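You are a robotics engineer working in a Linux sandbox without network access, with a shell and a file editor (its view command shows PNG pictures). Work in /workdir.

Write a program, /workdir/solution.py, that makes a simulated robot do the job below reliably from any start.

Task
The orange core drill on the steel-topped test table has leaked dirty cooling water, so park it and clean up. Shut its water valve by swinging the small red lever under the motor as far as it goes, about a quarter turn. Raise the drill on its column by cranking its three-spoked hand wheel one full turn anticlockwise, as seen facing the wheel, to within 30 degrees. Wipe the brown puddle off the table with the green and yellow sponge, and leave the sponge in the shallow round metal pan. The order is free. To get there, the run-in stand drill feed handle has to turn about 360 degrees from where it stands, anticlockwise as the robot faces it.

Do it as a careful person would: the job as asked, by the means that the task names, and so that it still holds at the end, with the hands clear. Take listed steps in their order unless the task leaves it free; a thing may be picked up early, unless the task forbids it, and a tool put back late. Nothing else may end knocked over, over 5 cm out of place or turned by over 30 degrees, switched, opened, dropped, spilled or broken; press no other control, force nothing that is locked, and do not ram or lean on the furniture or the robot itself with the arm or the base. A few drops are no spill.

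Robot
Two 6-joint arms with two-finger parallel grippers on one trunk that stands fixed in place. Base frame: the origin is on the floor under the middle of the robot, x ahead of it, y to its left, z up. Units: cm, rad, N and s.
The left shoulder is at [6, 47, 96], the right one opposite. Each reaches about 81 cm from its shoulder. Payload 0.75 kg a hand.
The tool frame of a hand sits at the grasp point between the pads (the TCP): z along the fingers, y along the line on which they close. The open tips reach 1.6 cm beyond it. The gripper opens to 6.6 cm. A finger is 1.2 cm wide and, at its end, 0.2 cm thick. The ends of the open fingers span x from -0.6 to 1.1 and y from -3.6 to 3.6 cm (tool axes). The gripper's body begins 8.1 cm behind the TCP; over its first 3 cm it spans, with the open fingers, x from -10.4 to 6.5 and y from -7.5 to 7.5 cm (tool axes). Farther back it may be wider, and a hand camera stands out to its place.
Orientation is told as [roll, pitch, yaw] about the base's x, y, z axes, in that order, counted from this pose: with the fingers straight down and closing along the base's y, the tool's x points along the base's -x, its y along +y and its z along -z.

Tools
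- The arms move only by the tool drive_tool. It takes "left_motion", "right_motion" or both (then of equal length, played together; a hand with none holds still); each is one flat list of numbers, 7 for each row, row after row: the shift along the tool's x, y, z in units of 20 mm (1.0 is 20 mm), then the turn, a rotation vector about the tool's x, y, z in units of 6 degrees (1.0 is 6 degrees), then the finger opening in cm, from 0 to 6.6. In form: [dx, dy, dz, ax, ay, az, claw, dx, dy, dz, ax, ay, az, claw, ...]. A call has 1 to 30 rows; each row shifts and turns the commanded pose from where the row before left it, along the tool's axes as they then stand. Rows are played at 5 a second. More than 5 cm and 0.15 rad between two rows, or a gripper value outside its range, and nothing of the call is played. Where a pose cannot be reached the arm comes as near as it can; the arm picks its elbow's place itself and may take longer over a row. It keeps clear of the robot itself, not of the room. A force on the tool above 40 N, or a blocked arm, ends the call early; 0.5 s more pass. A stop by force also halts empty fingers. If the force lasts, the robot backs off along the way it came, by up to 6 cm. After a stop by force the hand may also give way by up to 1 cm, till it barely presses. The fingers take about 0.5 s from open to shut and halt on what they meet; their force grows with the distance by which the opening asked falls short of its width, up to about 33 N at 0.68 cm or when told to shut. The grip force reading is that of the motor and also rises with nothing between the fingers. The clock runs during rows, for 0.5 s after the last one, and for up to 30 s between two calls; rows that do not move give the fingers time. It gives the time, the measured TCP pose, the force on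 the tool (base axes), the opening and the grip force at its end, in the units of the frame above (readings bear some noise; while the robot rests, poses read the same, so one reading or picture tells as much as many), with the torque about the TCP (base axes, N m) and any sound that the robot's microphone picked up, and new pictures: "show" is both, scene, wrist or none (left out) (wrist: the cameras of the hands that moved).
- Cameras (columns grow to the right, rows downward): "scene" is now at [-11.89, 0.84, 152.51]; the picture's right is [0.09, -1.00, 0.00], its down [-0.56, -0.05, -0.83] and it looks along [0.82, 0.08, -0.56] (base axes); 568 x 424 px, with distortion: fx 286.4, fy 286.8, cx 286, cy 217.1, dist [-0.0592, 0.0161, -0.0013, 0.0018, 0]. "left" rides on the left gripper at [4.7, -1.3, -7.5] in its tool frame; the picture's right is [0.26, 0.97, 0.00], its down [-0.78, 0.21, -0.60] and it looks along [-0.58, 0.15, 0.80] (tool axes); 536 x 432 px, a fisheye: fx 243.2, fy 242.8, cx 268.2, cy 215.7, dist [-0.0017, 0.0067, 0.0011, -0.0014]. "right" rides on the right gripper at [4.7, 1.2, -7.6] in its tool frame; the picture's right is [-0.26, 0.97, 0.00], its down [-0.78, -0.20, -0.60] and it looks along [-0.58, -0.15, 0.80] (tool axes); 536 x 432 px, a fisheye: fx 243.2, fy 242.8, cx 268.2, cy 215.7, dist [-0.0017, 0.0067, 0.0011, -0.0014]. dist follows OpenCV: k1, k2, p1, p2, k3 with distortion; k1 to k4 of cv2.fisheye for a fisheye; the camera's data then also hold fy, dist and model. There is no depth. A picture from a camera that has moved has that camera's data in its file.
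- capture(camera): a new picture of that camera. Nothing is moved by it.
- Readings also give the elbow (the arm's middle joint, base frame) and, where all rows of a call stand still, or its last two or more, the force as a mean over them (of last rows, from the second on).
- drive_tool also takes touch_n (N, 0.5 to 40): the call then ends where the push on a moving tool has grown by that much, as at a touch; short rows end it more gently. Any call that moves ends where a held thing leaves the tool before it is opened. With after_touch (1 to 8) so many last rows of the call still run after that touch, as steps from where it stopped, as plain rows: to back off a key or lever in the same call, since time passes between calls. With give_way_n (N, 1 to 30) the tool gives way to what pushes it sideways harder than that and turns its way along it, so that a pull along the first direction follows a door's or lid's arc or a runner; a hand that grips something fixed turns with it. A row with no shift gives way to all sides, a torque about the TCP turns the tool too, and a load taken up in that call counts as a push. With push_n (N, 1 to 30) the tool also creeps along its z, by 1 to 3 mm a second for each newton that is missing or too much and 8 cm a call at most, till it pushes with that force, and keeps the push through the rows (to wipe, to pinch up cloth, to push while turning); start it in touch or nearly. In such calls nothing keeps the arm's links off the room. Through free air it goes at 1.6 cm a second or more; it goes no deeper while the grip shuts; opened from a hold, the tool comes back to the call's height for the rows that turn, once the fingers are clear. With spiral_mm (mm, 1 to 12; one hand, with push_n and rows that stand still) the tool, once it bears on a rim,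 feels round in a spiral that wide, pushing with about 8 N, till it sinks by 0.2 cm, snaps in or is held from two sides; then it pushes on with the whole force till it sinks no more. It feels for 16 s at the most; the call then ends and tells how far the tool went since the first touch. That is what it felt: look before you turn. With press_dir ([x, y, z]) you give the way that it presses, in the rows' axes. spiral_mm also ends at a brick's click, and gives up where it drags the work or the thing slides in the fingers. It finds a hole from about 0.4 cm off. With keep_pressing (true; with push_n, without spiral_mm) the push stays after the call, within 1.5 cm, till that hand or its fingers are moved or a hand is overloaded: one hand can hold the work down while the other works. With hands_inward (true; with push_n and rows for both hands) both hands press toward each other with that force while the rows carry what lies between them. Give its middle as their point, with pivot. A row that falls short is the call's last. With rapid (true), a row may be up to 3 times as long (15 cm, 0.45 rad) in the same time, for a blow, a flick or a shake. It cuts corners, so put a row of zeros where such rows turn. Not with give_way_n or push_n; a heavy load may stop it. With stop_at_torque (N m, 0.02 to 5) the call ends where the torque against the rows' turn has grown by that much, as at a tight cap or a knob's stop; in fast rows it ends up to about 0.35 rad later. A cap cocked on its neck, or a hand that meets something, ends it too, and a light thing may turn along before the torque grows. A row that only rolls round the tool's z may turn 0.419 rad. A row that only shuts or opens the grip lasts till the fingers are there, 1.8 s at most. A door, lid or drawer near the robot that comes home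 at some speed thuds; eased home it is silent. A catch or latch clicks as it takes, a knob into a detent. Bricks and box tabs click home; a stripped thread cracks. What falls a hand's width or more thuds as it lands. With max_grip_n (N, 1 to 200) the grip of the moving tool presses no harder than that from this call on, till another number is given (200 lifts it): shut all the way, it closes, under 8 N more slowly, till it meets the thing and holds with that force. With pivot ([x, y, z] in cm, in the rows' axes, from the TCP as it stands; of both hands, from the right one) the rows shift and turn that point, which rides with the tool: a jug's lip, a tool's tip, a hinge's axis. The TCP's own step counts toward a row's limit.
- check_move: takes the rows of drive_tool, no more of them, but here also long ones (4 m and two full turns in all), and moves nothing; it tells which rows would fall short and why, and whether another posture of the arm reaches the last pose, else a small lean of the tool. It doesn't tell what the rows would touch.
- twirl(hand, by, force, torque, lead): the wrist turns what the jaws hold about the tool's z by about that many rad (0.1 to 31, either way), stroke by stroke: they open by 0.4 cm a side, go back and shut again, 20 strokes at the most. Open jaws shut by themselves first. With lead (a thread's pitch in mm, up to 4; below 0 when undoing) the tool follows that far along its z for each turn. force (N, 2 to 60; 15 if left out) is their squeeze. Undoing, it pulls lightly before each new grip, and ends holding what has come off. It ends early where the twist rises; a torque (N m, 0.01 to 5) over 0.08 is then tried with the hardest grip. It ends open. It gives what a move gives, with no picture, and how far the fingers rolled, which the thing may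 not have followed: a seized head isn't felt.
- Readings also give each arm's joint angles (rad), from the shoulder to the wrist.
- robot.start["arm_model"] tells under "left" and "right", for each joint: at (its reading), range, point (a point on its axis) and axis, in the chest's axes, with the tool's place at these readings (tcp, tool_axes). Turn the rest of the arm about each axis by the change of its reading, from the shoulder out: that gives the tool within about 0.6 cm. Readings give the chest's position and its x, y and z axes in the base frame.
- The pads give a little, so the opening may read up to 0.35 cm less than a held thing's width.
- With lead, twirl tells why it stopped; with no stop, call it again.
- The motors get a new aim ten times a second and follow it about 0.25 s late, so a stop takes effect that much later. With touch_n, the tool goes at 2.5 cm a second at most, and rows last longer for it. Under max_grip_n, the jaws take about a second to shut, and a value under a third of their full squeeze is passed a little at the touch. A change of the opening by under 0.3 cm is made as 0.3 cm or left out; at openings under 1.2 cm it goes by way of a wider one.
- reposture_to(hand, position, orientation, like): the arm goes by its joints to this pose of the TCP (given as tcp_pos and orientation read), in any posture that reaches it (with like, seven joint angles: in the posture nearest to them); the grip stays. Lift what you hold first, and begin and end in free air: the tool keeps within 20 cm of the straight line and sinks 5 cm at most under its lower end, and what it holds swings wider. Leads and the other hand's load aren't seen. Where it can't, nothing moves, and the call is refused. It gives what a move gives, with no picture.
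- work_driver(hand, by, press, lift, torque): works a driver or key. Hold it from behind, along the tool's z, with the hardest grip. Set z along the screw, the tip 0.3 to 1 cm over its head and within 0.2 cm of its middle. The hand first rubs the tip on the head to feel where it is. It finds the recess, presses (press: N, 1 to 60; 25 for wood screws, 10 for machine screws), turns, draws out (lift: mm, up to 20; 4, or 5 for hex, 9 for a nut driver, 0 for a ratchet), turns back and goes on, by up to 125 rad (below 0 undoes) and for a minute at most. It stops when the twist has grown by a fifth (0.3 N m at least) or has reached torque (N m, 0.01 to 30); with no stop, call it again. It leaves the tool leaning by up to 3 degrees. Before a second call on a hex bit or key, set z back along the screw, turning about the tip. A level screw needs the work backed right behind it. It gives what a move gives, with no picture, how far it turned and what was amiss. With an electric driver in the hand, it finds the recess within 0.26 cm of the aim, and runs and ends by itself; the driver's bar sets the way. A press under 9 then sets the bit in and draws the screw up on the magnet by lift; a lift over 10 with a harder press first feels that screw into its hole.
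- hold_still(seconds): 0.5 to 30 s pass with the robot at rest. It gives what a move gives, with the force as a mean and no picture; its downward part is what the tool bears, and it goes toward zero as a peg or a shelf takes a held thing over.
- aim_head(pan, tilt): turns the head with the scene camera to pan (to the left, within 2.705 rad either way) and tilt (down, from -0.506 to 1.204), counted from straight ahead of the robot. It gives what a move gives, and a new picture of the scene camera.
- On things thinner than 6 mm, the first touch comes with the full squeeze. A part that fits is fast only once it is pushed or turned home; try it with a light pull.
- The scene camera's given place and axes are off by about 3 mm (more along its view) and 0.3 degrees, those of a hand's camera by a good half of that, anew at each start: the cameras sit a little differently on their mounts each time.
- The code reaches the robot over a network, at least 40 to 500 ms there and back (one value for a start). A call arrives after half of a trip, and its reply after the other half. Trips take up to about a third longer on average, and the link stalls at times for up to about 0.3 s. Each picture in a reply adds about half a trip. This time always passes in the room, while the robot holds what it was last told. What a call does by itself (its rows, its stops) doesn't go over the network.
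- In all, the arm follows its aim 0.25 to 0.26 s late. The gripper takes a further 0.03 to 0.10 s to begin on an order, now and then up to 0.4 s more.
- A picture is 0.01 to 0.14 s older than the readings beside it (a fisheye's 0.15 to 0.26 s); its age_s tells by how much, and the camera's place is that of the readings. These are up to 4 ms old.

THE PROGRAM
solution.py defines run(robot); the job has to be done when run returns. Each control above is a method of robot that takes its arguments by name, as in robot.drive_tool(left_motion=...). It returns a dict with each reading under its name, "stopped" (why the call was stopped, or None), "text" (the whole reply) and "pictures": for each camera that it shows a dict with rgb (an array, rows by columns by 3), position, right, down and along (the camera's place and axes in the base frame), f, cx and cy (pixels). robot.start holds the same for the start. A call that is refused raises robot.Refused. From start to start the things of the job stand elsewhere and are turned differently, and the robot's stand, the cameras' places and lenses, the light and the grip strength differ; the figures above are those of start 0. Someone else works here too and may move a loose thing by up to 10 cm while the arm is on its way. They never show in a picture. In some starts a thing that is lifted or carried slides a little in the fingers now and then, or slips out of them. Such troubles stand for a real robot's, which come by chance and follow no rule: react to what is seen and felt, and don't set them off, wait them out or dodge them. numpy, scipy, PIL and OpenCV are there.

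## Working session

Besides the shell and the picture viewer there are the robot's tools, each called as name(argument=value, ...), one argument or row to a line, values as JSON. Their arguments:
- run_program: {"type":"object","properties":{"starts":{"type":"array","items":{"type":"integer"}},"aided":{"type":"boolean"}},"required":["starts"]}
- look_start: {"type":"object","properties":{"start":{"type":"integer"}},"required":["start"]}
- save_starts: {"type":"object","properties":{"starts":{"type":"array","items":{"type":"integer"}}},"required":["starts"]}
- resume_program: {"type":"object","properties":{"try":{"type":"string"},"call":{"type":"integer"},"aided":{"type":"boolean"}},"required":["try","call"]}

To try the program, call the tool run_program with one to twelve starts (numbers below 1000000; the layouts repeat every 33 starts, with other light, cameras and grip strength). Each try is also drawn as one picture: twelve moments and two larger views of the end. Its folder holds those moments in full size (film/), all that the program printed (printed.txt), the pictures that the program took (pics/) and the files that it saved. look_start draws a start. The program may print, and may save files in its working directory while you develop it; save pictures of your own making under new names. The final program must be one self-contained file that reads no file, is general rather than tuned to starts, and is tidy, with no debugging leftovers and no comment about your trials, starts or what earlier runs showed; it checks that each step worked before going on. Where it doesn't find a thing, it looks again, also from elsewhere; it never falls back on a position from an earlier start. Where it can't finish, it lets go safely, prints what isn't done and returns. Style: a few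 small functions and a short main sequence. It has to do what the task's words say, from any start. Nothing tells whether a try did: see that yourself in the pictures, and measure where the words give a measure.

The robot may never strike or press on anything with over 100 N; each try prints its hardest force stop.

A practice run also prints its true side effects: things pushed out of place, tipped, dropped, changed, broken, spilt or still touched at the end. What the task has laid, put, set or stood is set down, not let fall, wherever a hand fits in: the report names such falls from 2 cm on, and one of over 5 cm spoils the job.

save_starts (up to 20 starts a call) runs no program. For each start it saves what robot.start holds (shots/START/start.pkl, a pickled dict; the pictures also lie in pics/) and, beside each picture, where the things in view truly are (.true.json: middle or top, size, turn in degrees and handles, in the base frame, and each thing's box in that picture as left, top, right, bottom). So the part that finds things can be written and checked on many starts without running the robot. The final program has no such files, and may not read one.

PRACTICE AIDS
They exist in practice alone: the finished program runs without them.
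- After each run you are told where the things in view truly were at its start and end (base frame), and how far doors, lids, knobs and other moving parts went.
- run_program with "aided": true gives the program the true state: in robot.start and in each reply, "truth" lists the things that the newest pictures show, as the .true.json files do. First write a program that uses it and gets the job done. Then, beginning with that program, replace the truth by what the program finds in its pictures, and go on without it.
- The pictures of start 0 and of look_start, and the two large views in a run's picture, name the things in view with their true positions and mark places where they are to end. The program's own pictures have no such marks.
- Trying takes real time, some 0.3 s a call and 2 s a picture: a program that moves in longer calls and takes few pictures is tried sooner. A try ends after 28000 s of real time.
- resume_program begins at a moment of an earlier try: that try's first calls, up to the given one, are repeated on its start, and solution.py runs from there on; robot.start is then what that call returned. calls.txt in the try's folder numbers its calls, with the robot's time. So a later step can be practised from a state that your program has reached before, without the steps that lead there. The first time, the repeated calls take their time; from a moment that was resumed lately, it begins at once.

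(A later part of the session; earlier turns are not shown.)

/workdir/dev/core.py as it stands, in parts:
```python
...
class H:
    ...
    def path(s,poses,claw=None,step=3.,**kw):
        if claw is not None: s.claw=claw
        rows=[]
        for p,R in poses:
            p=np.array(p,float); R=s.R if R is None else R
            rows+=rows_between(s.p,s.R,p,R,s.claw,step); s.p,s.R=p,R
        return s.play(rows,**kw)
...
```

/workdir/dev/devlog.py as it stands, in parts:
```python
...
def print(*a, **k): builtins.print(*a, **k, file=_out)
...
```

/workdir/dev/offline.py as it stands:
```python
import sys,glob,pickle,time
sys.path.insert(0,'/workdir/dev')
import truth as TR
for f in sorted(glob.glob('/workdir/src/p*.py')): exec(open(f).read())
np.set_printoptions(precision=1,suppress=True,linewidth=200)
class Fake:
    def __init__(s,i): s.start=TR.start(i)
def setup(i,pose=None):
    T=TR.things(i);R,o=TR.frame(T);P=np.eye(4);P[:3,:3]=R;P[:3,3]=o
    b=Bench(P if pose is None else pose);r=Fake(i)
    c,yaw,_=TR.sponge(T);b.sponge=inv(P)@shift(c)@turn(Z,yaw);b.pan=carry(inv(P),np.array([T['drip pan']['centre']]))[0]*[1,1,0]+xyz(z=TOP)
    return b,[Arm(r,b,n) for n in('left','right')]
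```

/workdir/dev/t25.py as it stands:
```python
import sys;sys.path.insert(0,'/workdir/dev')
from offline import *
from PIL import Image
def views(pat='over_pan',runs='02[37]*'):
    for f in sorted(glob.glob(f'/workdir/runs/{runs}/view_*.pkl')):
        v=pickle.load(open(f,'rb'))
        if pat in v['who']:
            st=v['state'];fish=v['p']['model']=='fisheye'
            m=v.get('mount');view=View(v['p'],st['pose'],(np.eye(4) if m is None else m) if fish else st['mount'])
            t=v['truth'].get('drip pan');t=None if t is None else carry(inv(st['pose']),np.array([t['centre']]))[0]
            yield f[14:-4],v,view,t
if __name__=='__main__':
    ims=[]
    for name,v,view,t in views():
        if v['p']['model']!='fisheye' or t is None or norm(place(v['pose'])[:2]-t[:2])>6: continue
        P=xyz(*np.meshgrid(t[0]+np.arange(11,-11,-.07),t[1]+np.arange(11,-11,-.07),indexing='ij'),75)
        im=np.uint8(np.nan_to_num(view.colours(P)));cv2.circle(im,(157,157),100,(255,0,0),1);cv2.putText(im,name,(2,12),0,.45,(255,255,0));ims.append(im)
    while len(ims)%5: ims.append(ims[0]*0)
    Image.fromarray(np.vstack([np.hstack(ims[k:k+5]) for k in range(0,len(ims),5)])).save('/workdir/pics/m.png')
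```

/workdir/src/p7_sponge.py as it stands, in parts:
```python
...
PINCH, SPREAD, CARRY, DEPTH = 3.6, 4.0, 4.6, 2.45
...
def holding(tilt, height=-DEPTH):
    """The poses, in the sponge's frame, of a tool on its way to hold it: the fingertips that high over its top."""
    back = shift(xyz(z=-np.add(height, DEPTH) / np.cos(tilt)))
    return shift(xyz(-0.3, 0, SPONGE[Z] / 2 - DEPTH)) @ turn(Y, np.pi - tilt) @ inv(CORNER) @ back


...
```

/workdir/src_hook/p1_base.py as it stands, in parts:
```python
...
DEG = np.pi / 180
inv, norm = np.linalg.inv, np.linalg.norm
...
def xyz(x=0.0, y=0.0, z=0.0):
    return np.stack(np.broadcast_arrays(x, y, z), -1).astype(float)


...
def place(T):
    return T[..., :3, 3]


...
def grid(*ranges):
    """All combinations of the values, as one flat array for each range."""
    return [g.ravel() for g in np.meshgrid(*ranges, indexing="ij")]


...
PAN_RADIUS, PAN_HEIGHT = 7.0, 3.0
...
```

View /workdir/pics/m.png

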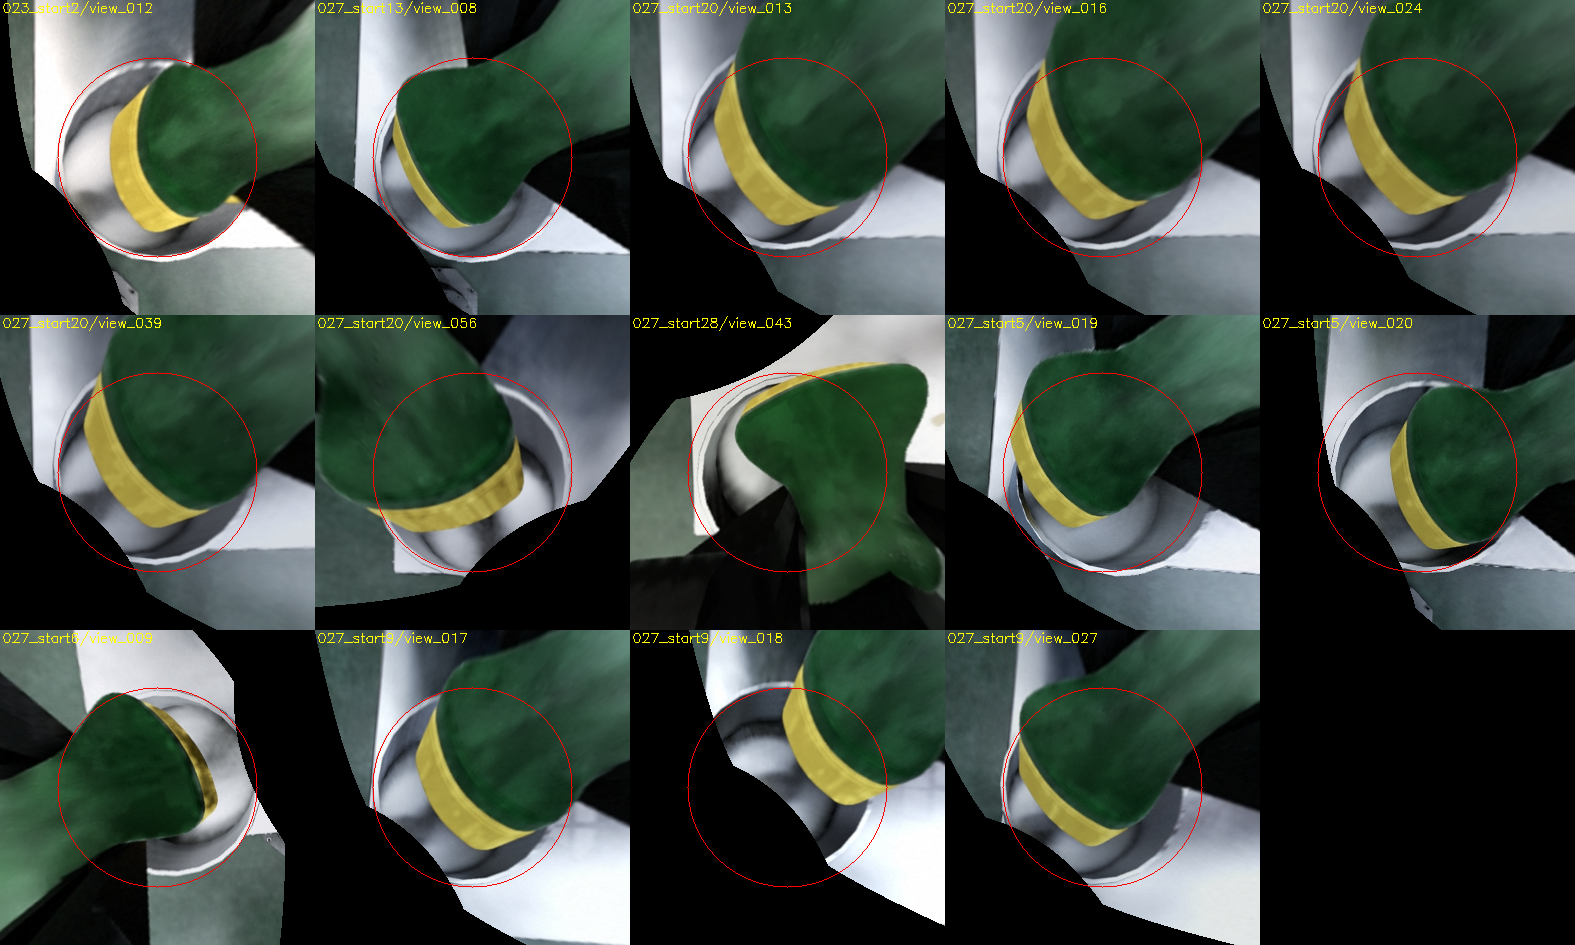

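```bash
cd /workdir; cat > dev/t32.py <<'EOF'
import sys;sys.path.insert(0,'/workdir/dev')
from t25 import *
def m2(view, middles):
    round_, radii = np.arange(0, 360, 5)[:, None] * DEG, PAN_RADIUS + np.array([-0.7, -0.15, 0.4])
    colours = view.colours(middles[:, None, None] + xyz(radii * np.cos(round_), radii * np.sin(round_), PAN_HEIGHT))
    grey = np.where(colours.min(-1) > 0.6 * colours.max(-1) + 15, colours.min(-1), np.nan)
    inner, rim, outer = np.moveaxis(np.log(grey + 20) / 0.12, -1, 0)
    e=np.clip([rim - inner, rim - outer], -1, 1)
    n=np.isfinite(e).mean((0,2));s=np.nan_to_num(e).mean((0,2))
    both=np.nan_to_num(np.minimum(*e)).clip(0,1).mean(1)
    return [s,s/np.sqrt(n+.02),s/(n+.15),both,both/np.sqrt(n+.02)]
def local(view,c):
    M=c+xyz(*grid(np.arange(-3,3.1,.25),np.arange(-3,3.1,.25),np.arange(-1,1.1,.5)))
    r=m2(view,M);return np.array([x.max() for x in r]),[M[x.argmax()]-c for x in r]
for name,v,view,t in views():
    if v['p']['model']!='fisheye' or t is None or norm(place(v['pose'])[:2]-t[:2])>6: continue
    c=place(v['pose']@inv(holding(np.arccos(-v['pose'][2,2]))))-xyz(z=CARRY+1.9)
    m,p=local(view,c)
    fs=np.max([local(view,c+8*xyz(np.cos(a),np.sin(a)))[0] for a in np.arange(0,360,45)*DEG],0)
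    print(name,np.round(100*m).astype(int),'false',np.round(100*fs).astype(int),[x[:2].round(1).tolist() for x in p])
EOF
python3 dev/t32.py
```

```text
023_start2/view_012 [36 46 48 31 38] false [12 19 22  8 12] [[0.8, -0.5], [0.8, -0.5], [0.8, -0.5], [0.8, -0.8], [0.8, -0.8]]
027_start13/view_008 [22 31 34 10 16] false [11 22 28  7 15] [[0.2, 0.0], [0.2, 0.0], [0.0, -0.8], [0.2, -1.5], [0.2, -1.8]]
027_start20/view_013 [22 34 39 13 19] false [10 19 24  6 10] [[0.8, -0.2], [0.8, -0.2], [0.8, -0.2], [0.8, -0.2], [0.8, -0.2]]
027_start20/view_016 [20 30 35 10 15] false [10 18 22  6 10] [[0.5, -0.5], [0.5, -0.5], [0.5, -0.5], [0.8, -0.8], [0.8, -0.8]]
027_start20/view_024 [14 24 29  7 11] false [ 9 18 23  5 12] [[0.0, 0.0], [0.0, 0.0], [0.0, 0.0], [1.0, -1.8], [1.0, -1.8]]
027_start20/view_039 [20 32 38 11 17] false [10 18 23  6 12] [[0.0, -0.2], [0.0, -0.2], [0.0, -0.2], [0.5, 0.8], [0.0, -0.2]]
027_start20/view_056 [29 46 55 22 34] false [14 22 26  9 15] [[-0.2, -0.8], [-0.2, -0.8], [-0.2, -0.8], [-0.2, -0.8], [-0.2, -0.8]]
027_start28/view_043 [16 28 36 13 22] false [ 8 15 21  5 10] [[-1.2, 0.5], [-1.8, 1.2], [-2.0, 1.5], [-0.8, 0.8], [-2.0, 1.5]]
027_start5/view_019 [20 34 42 12 21] false [13 21 26 11 18] [[-1.0, -2.2], [-1.0, -2.2], [-1.0, -2.2], [-1.0, -2.2], [-1.0, -2.2]]
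027_start5/view_020 [20 37 47  8 15] false [11 20 28  7 11] [[2.0, 2.0], [2.0, 2.0], [2.0, 2.0], [2.0, 1.5], [1.5, 1.8]]
027_start6/view_009 [30 44 50 21 32] false [11 18 23  8 12] [[0.0, -0.2], [0.0, -0.2], [0.0, -0.2], [-0.2, -0.5], [-0.2, -0.5]]
027_start9/view_017 [18 31 38 18 31] false [11 19 25  9 15] [[-0.5, 0.8], [0.5, 0.8], [0.5, 0.8], [0.8, 0.8], [0.8, 0.8]]
027_start9/view_018 [ 8 14 20  5 12] false [11 21 30  5 12] [[0.5, -1.0], [-1.0, 2.8], [-1.0, 2.8], [2.0, -1.8], [-1.5, 3.0]]
027_start9/view_027 [17 29 35 11 20] false [ 9 20 27  6 17] [[-1.0, -0.2], [-1.0, 0.0], [-1.0, 0.0], [-0.8, 0.0], [0.2, 0.0]]
```

```bash
cd /workdir; for s in 0 20; do echo == $s; grep -E "lead|STOP|match" runs/016_start$s/log.txt | cut -c1-190; done; ls runs | tr '\n' ' '
```

```text
== 0
   match 1.51 rival 0.98 aside 0.4 found -0.0
   match 1.56 rival 0.57 aside 0.8 found 1.9
   lead 1.6 turned 26.4 [-0.2 -0.  -1.6] dq [-1.1 -3.7 -0.8 -3.6 -1.4  0. ] |F| 22 [-0.3  0.8  0. ]
   lead 0.9 turned 51.4 [-0.1  0.  -1.6] dq [-0.5 -3.5 -0.7 -4.1 -1.6  0.2] |F| 19 [-0.5  1.3 -0.3]
   lead 1.3 turned 74.9 [-0.1  0.1 -1.9] dq [ 0.7 -3.3 -0.6 -4.6 -0.5  0.9] |F| 21 [-0.3  1.3 -1.2]
   lead 1.3 turned 98.9 [ 0.1  0.2 -2.5] dq [ 1.9 -2.3 -0.5 -4.4  0.6  1.2] |F| 39 [-0.   0.8 -1.6]
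   lead 1.3 turned 118.9 [ 0.3  0.2 -2.9] dq [ 3.  -1.  -0.2 -3.3  1.5  0.7] |F| 29 [ 0.3  0.1 -1.8]
 32.6 r crank<stroke<raise n3 [-10.9  -0.1 124.2] lag [-0.1  0.1  1. ] F [0 0 0] op 1.9 [ 28  34  73  20 -69 -31] wheel -130 STOP 3 : F at 40 N 
   match 1.38 rival 1.06 aside -0.8 found 130.0
   match 1.57 rival 1.03 aside 0.8 found 129.4
   lead 1.3 turned 154.4 [ 0.1  0.  -0.9] dq [-0.5 -3.4 -0.9 -3.7 -2.  -0.5] |F| 27 [-0.2  0.5  0.1]
   lead 1.3 turned 178.4 [ 0.1  0.  -1. ] dq [ 0.4 -3.  -0.9 -4.9 -1.6  0.2] |F| 29 [-0.3  0.8 -0.2]
   lead 2.0 turned 201.4 [ 0.2  0.1 -1.4] dq [ 1.8 -2.3 -0.8 -4.7 -0.3  1.1] |F| 20 [-0.   0.5 -0.8]
   lead 3.1 turned 223.9 [ 0.4  0.2 -2. ] dq [ 3.2 -0.9 -0.6 -3.3  1.   0.9] |F| 29 [ 0.3 -0.1 -1. ]
   lead 3.4 turned 242.9 [ 0.4  0.2 -2.5] dq [ 3.7  0.3 -0.1 -2.6  1.4  0.6] |F| 19 [ 0.4 -0.5 -0.9]
 60.9 r crank<stroke<raise n4 [-10.9   0.8 127.6] lag [-0.1  0.1  1. ] F [5 3 2] op 1.8 [ 27  32  70  16 -62 -34] wheel -253 STOP 4 : F at 40 N 
   match 1.39 rival 1.05 aside -0.8 found 253.5
   match 1.50 rival 1.08 aside 0.4 found 251.5
   lead 1.6 turned 276.0 [ 0. -0. -1.] dq [-0.4 -3.4 -1.  -4.4 -1.4 -0.1] |F| 24 [-0.3  0.6  0. ]
   lead 1.6 turned 300.0 [ 0.   0.  -1.2] dq [ 0.4 -2.9 -1.2 -4.9 -1.1  0.5] |F| 23 [-0.4  0.9 -0.4]
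   lead 2.0 turned 323.5 [ 0.1  0.1 -1.6] dq [ 1.7 -2.2 -1.3 -4.4  0.3  0.8] |F| 23 [-0.1  0.7 -1. ]
   lead 1.6 turned 348.0 [ 0.3  0.1 -2.1] dq [ 2.7 -0.8 -0.8 -3.2  1.   0.6] |F| 34 [ 0.2  0.2 -1.2]
 87.2 r crank<stroke<raise n5 [-11.1  -1.8 130.3] lag [-1.5  5.3  0.7] F [-1  0  0] op 1.9 [ 28  30  66  26 -62 -32] wheel -362 STOP 4 : F at 40 N 
   lead 1.6 turned 351.5 [ 0.3  0.2 -2.2] dq [ 0.1 -0.1  0.2 -0.1 -0.1  0.2] |F| 1 [ 0.3  0.1 -1.2]
 88.8 r crank<stroke<raise n6 [-11.1  -1.8 130.4] lag [-1.5  5.3  0.7] F [-4 -1 -1] op 1.9 [ 28  30  66  26 -62 -32] wheel -362 STOP 4 : F at 40 N 
   lead 1.6 turned 351.5 [ 0.4  0.2 -2.2] dq [ 0.  -0.1  0.2 -0.1 -0.2  0.1] |F| 4 [ 0.3  0.1 -1.2]
 90.2 r crank<stroke<raise n6 [-11.   -1.5 130.4] lag [-1.6  5.   0.6] F [-4 -1 -1] op 1.9 [ 28  30  66  25 -61 -32] wheel -363 STOP 4 : F at 40 N 
   lead 1.6 turned 352.5 [ 0.4  0.2 -2.2] dq [ 0.1 -0.1  0.1 -0.  -0.1  0. ] |F| 4 [ 0.4 -0.  -1.2]
 91.9 r crank<stroke<raise n6 [-11.   -1.1 130.5] lag [-1.6  4.6  0.6] F [2 2 1] op 1.9 [ 27  30  66  23 -61 -32] wheel -364 STOP 6 : F at 40 N 
   lead 1.6 turned 354.5 [ 0.4  0.2 -2.2] dq [ 0.1 -0.2  0.3 -0.1 -0.1  0.2] |F| 3 [ 0.4 -0.1 -1.2]
 93.2 r crank<stroke<raise n1 [-11.   -1.1 130.5] lag [-0. -0.  1.] F [-6 -2 -3] op 1.9 [ 28  30  66  24 -61 -33] wheel -364 STOP 1 : F at 40 N 
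   match 1.35 rival 1.04 aside -0.4 found 364.0
== 20
   match 1.49 rival 1.02 aside 0.4 found -0.0
   match 1.22 rival 0.49 aside -0.0 found -2.0
   lead 1.3 turned 23.0 [ 0.2 -0.1 -1.8] dq [-1.3 -3.9 -0.8 -2.9 -2.7 -0.6] |F| 34 [-0.3  0.8 -0. ]
   lead 2.0 turned 46.0 [ 0.2  0.  -1.8] dq [-0.4 -4.2 -0.7 -4.3 -2.7  0.6] |F| 27 [-0.4  1.2 -0.6]
   lead 3.0 turned 68.5 [ 0.3  0.2 -2. ] dq [ 1.  -4.2 -0.6 -4.5 -1.3  0.8] |F| 26 [-0.1  1.1 -1.5]
   lead 2.0 turned 94.0 [ 0.4  0.1 -2.4] dq [ 2.3 -3.1 -0.3 -4.  -0.3  1.7] |F| 28 [ 0.1  0.7 -1.7]
 28.1 r crank<stroke<raise n10 [-10.9  -2.5 123.8] lag [-2.   6.7  1.7] F [13  5  4] op 2.2 [ 25  44  54  26 -64 -27] wheel -116 STOP 7 : F at 40 N 
   lead 2.0 turned 108.0 [ 0.4  0.2 -2.7] dq [ 0.  -0.   0.2 -0.  -0.2  0. ] |F| 15 [ 0.4  0.3 -1.8]
   lead 3.8 turned 116.5 [ 0.4  0.2 -2.9] dq [ 3.7 -1.1 -0.3 -3.8  2.1  0.3] |F| 31 [ 0.5 -0.3 -1.9]
   match 1.43 rival 1.12 aside -0.4 found 124.0
   match 1.49 rival 0.69 aside -0.0 found 123.0
 51.7 r crank<stroke<raise n12 [-11.4 -14.1 110.4] lag [-1.6 -2.2  6.9] F [ 0 -1 -1] op 2.2 [ 25  42  50  99 -73  -1] wheel -146 STOP 12 : F at 40 N 
   lead 2.0 turned 143.5 [ 0.2  0.  -1.4] dq [ 0.1 -0.1  0.2  0.1 -0.1 -0. ] |F| 2 [-0.3  0.5 -0.1]
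   lead 2.4 turned 167.0 [ 0.2  0.1 -1.4] dq [-0.1 -3.8 -0.9 -5.3 -2.  -0.4] |F| 26 [-0.3  1.  -0.3]
   lead 3.8 turned 189.0 [ 0.2  0.1 -1.6] dq [ 1.3 -3.2 -1.5 -5.4 -0.4 -0.2] |F| 23 [-0.1  0.8 -1.2]
 60.7 r crank<stroke<raise n10 [-11.1  -6.8 125.5] lag [-2.4  4.1  4.3] F [17  7  6] op 2.2 [ 25  43  50  42 -66 -24] wheel -216 STOP 10 : F at 40 N 
   lead 3.8 turned 209.5 [ 0.4  0.1 -2. ] dq [ 0.  -0.2  0.5 -0.1 -0.   0.2] |F| 20 [ 0.1  0.4 -1.3]
 62.4 r crank<stroke<raise n11 [-11.1  -5.9 126. ] lag [-1.8  9.3  2.6] F [-5 -4  1] op 2.2 [ 25  43  50  38 -65 -26] wheel -221 STOP 5 : F at 40 N 
   lead 3.8 turned 213.5 [ 0.4  0.2 -2. ] dq [ 0.1 -0.1  0.3 -0.1 -0.1  0.2] |F| 6 [ 0.2  0.3 -1.4]
 65.0 r crank<stroke<raise n11 [-11.   -2.4 127.2] lag [-1.8  7.   0.9] F [21  9  9] op 2.2 [ 25  43  50  25 -60 -29] wheel -236 STOP 9 : F at 40 N 
   lead 3.8 turned 228.5 [ 0.4  0.2 -2.2] dq [ 0.  -0.1  0.1  0.1 -0.1 -0. ] |F| 24 [ 0.4 -0.2 -1.4]
   lead 4.8 turned 239.0 [ 0.4  0.2 -2.5] dq [ 3.9 -0.1 -0.4 -3.   2.2 -0.2] |F| 21 [ 0.5 -0.6 -1.3]
 68.7 r crank<stroke<raise n4 [-11.   -0.  127.5] lag [-0.  0.  1.] F [18  7  3] op 2.2 [ 24  43  50  17 -56 -31] wheel -247 STOP 3 : F at 40 N 
   match 1.44 rival 1.15 aside -0.4 found 246.5
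   match 1.40 rival 0.75 aside -0.0 found 245.0
 84.5 r crank<stroke<raise n12 [-11.6 -13.6 110.8] lag [-1.6 -2.6 10.1] F [5 3 3] op 2.2 [ 25  41  45 109 -73  -3] wheel -255 STOP 7 : F at 40 N 
   lead 2.0 turned 254.0 [ 0.  -0.1 -1.3] dq [ 0.1 -0.2  0.3 -0.  -0.1  0.2] |F| 6 [-0.1  0.3 -0.1]
 86.8 r crank<stroke<raise n12 [-11.6 -14.1 113. ] lag [-2.  -1.6 10.3] F [-3 -3  0] op 2.2 [ 25  41  45 102 -73  -6] wheel -264 STOP 8 : F at 40 N 
   lead 2.0 turned 262.5 [ 0.1 -0.1 -1.3] dq [ 0.1 -0.1  0.1 -0.1 -0.2  0.2] |F| 5 [-0.2  0.5 -0.3]
 90.2 r crank<stroke<raise n12 [-11.5 -13.7 119. ] lag [-2.2 -1.   6.6] F [-7 -5 -3] op 2.2 [ 26  41  45  83 -72 -16] wheel -288 STOP 12 : F at 40 N 
   lead 2.0 turned 284.5 [ 0.1 -0.  -1.4] dq [-0.  -0.2  0.5 -0.1 -0.1  0.2] |F| 9 [-0.4  0.9 -0.4]
 92.5 r crank<stroke<raise n12 [-11.5 -13.  121.2] lag [-2.4  2.7  9.1] F [ 1 -2  1] op 2.2 [ 26  41  45  76 -71 -19] wheel -297 STOP 8 : F at 40 N 
   lead 2.0 turned 292.5 [ 0.1  0.1 -1.4] dq [ 0.1 -0.2  0.5 -0.  -0.   0.2] |F| 3 [-0.4  1.  -0.7]
 95.4 r crank<stroke<raise n12 [-11.5 -11.1 124.6] lag [-2.4  2.9  6.8] F [7 3 3] op 2.2 [ 26  41  46  63 -68 -23] wheel -313 STOP 11 : F at 40 N 
   lead 2.0 turned 307.5 [ 0.1  0.1 -1.6] dq [ 0.  -0.1  0.2 -0.  -0.1  0.2] |F| 9 [-0.2  0.9 -1. ]
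 97.2 r crank<stroke<raise n11 [-11.5 -10.3 125.5] lag [-2.1  6.6  6.8] F [10  3  4] op 2.2 [ 26  42  46  59 -67 -25] wheel -318 STOP 5 : F at 40 N 
   lead 2.0 turned 312.0 [ 0.1  0.1 -1.6] dq [ 0.  -0.2  0.3 -0.1 -0.2  0.2] |F| 11 [-0.2  0.9 -1.1]
 98.7 r crank<stroke<raise n11 [-11.4 -10.1 125.7] lag [-2.   7.8  6.7] F [ 0 -2  1] op 2.2 [ 26  42  46  58 -67 -25] wheel -319 STOP 4 : F at 40 N 
   lead 2.0 turned 313.0 [ 0.1  0.1 -1.6] dq [ 0.  -0.  -0.   0.1 -0.1 -0. ] |F| 2 [-0.2  0.9 -1.1]
101.1 r crank<stroke<raise n11 [-11.4  -7.9 127.7] lag [-2.   5.9  4.7] F [22  9  9] op 2.2 [ 25  42  47  48 -63 -27] wheel -331 STOP 8 : F at 40 N 
   lead 2.0 turned 324.5 [ 0.1  0.1 -1.8] dq [ 0.  -0.1  0.2 -0.1 -0.2  0.2] |F| 26 [-0.   0.6 -1.4]
102.8 r crank<stroke<raise n11 [-11.4  -7.  128.4] lag [-1.6  8.5  3.5] F [18  8  8] op 2.2 [ 25  42  46  46 -62 -29] wheel -335 STOP 5 : F at 40 N 
   lead 2.0 turned 328.5 [ 0.1  0.2 -1.8] dq [ 0.1 -0.1  0.2 -0.1 -0.2  0.1] |F| 22 [-0.1  0.7 -1.2]
104.5 r crank<stroke<raise n11 [-11.4  -6.4 128.8] lag [-1.5  9.1  2.7] F [12  3  5] op 2.2 [ 25  42  47  41 -61 -29] wheel -339 STOP 5 : F at 40 N 
   lead 2.0 turned 331.5 [ 0.2  0.2 -1.8] dq [ 0.1 -0.1  0.1 -0.1 -0.2  0. ] |F| 14 [ 0.1  0.3 -1.5]
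106.2 r crank<stroke<raise n11 [-11.4  -5.7 129.1] lag [-1.4  9.3  2. ] F [26 10 11] op 2.2 [ 25  42  47  39 -60 -30] wheel -342 STOP 5 : F at 40 N 
   lead 2.0 turned 335.0 [ 0.1  0.1 -1.9] dq [ 0.  -0.1  0.3 -0.1 -0.2  0.2] |F| 30 [ 0.1  0.3 -1.4]
107.9 r crank<stroke<raise n11 [-11.3  -4.8 129.5] lag [-1.4  8.8  1.5] F [1 1 2] op 2.2 [ 25  42  47  36 -58 -31] wheel -346 STOP 5 : F at 40 N 
   lead 2.0 turned 338.5 [ 0.2  0.2 -1.9] dq [ 0.1 -0.1  0.3 -0.  -0.1  0.1] |F| 2 [ 0.1  0.3 -1.4]
109.3 r crank<stroke<raise n7 [-11.3  -4.7 129.6] lag [-1.4  8.7  1.4] F [14  6  6] op 2.2 [ 25  42  46  36 -58 -31] wheel -346 STOP 3 : F at 40 N 
   lead 2.0 turned 339.0 [ 0.2  0.2 -1.9] dq [ 0.  -0.2  0.2 -0.1 -0.2  0. ] |F| 16 [ 0.1  0.2 -1.4]
111.5 r crank<stroke<raise n7 [-11.2  -2.  130.5] lag [-1.5  6.   0.5] F [12  4  8] op 2.2 [ 25  42  46  27 -54 -33] wheel -358 STOP 7 : F at 40 N 
   lead 2.0 turned 350.5 [ 0.2  0.2 -2. ] dq [ 0.1 -0.1  0.2  0.  -0.1 -0. ] |F| 15 [ 0.2  0.1 -1.1]
113.8 r crank<stroke<raise n7 [-11.2  -1.  130.6] lag [-1.5  4.9  0.4] F [15  7  5] op 2.2 [ 25  42  46  23 -52 -33] wheel -362 STOP 7 : F at 40 N 
   lead 2.0 turned 355.0 [ 0.3  0.2 -2.2] dq [-0.1 -0.3  0.4 -0.2 -0.1  0.3] |F| 18 [ 0.3 -0.2 -1.2]
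115.2 r crank<stroke<raise n1 [-11.   -1.  130.7] lag [-0.2  0.1  0.9] F [12  5  5] op 2.2 [ 25  42  45  24 -51 -34] wheel -362 STOP 1 : F at 40 N 
   match 1.37 rival 0.97 aside -0.8 found 361.6
002_start1 004_start0 005_start0 006_start0 007_start0 008_start0 009_start0 010_start0 011_start0 012_start0 013_start0 014_start0 014_start20 014_start28 014_start6 015_start20 016_start0 016_start20 016_start28 016_start6 017_start0 018_start6 019_start28 020_start0 020_start12 021_start2 021_start20 022_start17 022_start3 023_start12 023_start2 024_start12 024_start29 025_start0 025_start12 025_start13 025_start27 026_start12 026_start27 027_start13 027_start20 027_start28 027_start5 027_start6 027_start9 
```

```bash
cd /workdir; for s in 13 6 9 5; do echo == $s; grep -nE "use_sponge|let_go|over_pan|moved \[[^,]*$" runs/027_start$s/log.txt | grep -vE "wipe|sink|take|approach" | tail -12 | cut -c1-200; done
```

```text
== 13
52:      view 8 left hand_view<over_pan<use_sponge<clean_up sp [-23.6  52.7  78.8] -57
54:   moved [ 1.7  0.4 -0. ]
55:      view 9 scene scene_view<is_dirty<use_sponge<clean_up sp [-23.6  52.7  78.8] -57
57: 45.0 l move<use_sponge<cl n2 [-22.3  53.3  80.4] lag [ 0.2 -0.1 -0.5] F [-14   3   2] op 3.7 [-17  26 109 -27  32  65] sp [-21.8  53.3  79.5] -57 
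58: 45.8 l move<use_sponge<cl n1 [-22.6  53.4  79.5] lag [ 0.1 -0.3 -0.7] F [-13   4   3] op 3.7 [-17  28 108 -26  32  64] sp [-22.1  53.3  78.6] -57 
59: 47.5 l move<use_sponge<cl n5 [-22.5  53.   74.6] lag [-0.   0.  -0.9] F [-10   3  11] op 3.8 [-18  35 108 -32  26  70] sp [-22.1  53.1  74. ] -55 
60: 48.3 l move<use_sponge<cl n1 [-22.3  53.1  74.5] lag [-0.2  0.2 -0.9] F [-12   3   8] op 3.8 [-18  35 107 -31  26  69] sp [-22.   53.1  74. ] -55 
61: 50.6 l grip<let_go<clean_ n3 [-22.4  53.   74.5] lag [-0.2  0.3 -0.9] F [ 3 -1  1] op 6.6 [-18  35 107 -31  26  70] sp [-22.1  53.1  73.9] -54 
62: 52.4 l move<let_go<clean_ n6 [-22.9  54.4  79.6] lag [-0.   0.1  0.8] F [13 -5 -9] op 6.6 [-16  27 110 -27  31  66] sp [-22.3  54.6  76.2] -62 
== 6
61:      view 9 right hand_view<over_pan<use_sponge<clean_up sp [-22.7  53.1  79. ] -66
63:   moved [-0.1 -0.4 -0. ]
64:      view 10 scene scene_view<is_dirty<use_sponge<clean_up sp [-22.7  53.1  79. ] -66
66: 48.7 r move<use_sponge<cl n1 [-23.   52.3  79.4] lag [-0.3 -0.  -0.6] F [ -5 -20   2] op 3.5 [ 31  47  70  18  50 -54] sp [-23.   52.9  78.9] -66 
67: 50.2 r move<use_sponge<cl n5 [-23.   52.3  74.7] lag [-0.4 -0.6 -1.1] F [1 3 6] op 3.5 [ 31  52  71  20  44 -57] sp [-22.8  52.9  74.3] -66 
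68: 51.7 r grip<let_go<clean_ n3 [-23.1  52.2  74.4] lag [-0.4 -0.5 -0.7] F [-3 -9  5] op 6.6 [ 31  52  71  20  44 -57] sp [-23.   52.9  73.9] -63 
69: 53.5 r move<let_go<clean_ n6 [-22.2  50.5  78.9] lag [0.2 0.2 1.3] F [ 6 18 -8] op 6.6 [ 30  45  76  19  47 -57] sp [-23.2  52.3  73.9] -66 
== 9
139:133.8 l grip<let_go<clean_ n3 [-20.   37.1  73.8] lag [-0.3  0.2 -0.9] F [-11   7   6] op 6.6 [-39  54  74  -2  18   3] sp [-19.5  35.8  73.6] -37 
140:135.6 l move<let_go<clean_ n6 [-22.2  38.7  78.3] lag [ 0.2 -0.2  1.2] F [ 15 -13  -8] op 6.6 [-39  44  85  -2  17   3] sp [-19.4  35.9  73.6] -38 
192:      view 27 left hand_view<over_pan<use_sponge<clean_up sp [-15.9  54.7  78. ] -45
194:   moved [-0.8 -0.5  0. ]
195:      view 28 scene scene_view<is_dirty<use_sponge<clean_up sp [-15.9  54.8  78. ] -45
197:184.2 l move<use_sponge<cl n1 [-16.8  54.8  79.1] lag [0.3 0.1 1.3] F [17 -6 -9] op 3.7 [-16  41  87 -34  33  60] sp [-16.6  54.6  78. ] -46 
198:185.8 l move<use_sponge<cl n5 [-16.5  54.5  75.4] lag [-0.3  0.1 -0.8] F [1 0 5] op 3.7 [-17  45  88 -41  25  66] sp [-16.3  54.3  74.3] -44 
199:186.8 l move<use_sponge<cl n2 [-16.6  54.4  74.8] lag [-0.6  0.3 -1.4] F [1 1 8] op 3.8 [-17  46  88 -40  25  66] sp [-16.4  54.3  74. ] -45 
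200:187.7 l move<use_sponge<cl n1 [-16.7  54.6  74.5] lag [-0.6  0.6 -1.6] F [-11   2  10] op 3.8 [-17  46  88 -39  25  65] sp [-16.5  54.4  73.9] -45 
201:188.5 l move<use_sponge<cl n1 [-16.7  54.7  74.4] lag [-0.6  0.6 -1.8] F [-11   1  11] op 3.8 [-17  46  88 -37  25  64] sp [-16.5  54.5  73.9] -45 
202:190.0 l grip<let_go<clean_ n3 [-16.9  54.7  74. ] lag [-0.5  0.5 -1.4] F [-6  1 10] op 6.5 [-17  47  88 -38  25  64] sp [-16.6  54.4  73.9] -46 
203:192.0 l move<let_go<clean_ n7 [-18.4  56.6  78.7] lag [0.2 0.3 1. ] F [14 -5 -9] op 6.6 [-16  38  94 -36  28  64] sp [-17.5  55.2  73.9] -45 
== 5
108:      view 19 left hand_view<over_pan<use_sponge<clean_up sp [-22.9  54.4  78.2] -56
110:   moved [-1.5 -4.3 -0. ]
115:      view 20 left hand_view<over_pan<use_sponge<clean_up sp [-24.4  49.8  77.7] -66
117:   moved [0.6 1.4 0. ]
118:      view 21 scene scene_view<is_dirty<use_sponge<clean_up sp [-24.4  49.8  77.6] -66
120:117.1 l move<use_sponge<cl n2 [-23.8  50.9  78.9] lag [ 0.1  0.1 -0.6] F [-14   3   4] op 3.5 [-14  34 100 -45  36  91] sp [-23.6  51.4  77.6] -67 
121:118.9 l move<use_sponge<cl n4 [-23.5  50.8  74.9] lag [-0.2  0.3 -1.2] F [-13   3  11] op 3.5 [-14  40 100 -52  32  98] sp [-23.5  51.5  73.9] -65 
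122:120.0 l move<use_sponge<cl n1 [-23.5  50.8  74.7] lag [-1.   0.4 -1.9] F [ 3 -1 11] op 3.5 [-14  41 100 -52  32  98] sp [-23.5  51.5  73.9] -65 
123:121.1 l move<use_sponge<cl n1 [-23.5  50.8  74.5] lag [-1.3  0.6 -2.2] F [ 7 -2 14] op 3.5 [-14  41 100 -52  32 100] sp [-23.5  51.5  73.8] -65 
124:122.3 l move<use_sponge<cl n1 [-23.7  50.9  74.4] lag [-1.4  0.6 -2.4] F [ 3 -1 16] op 3.5 [-14  41 100 -51  32  98] sp [-23.6  51.6  73.8] -66 
125:124.1 l grip<let_go<clean_ n3 [-23.6  51.2  74.4] lag [-1.5  0.3 -2.4] F [ 4  0 15] op 6.5 [-14  41 100 -50  31  97] sp [-23.5  51.7  73.9] -64 
126:126.4 l move<let_go<clean_ n7 [-24.7  53.4  79. ] lag [0.2 0.3 0.8] F [14 -3 -9] op 6.6 [-12  32 104 -45  36  95] sp [-24.8  52.8  73.9] -69 
```

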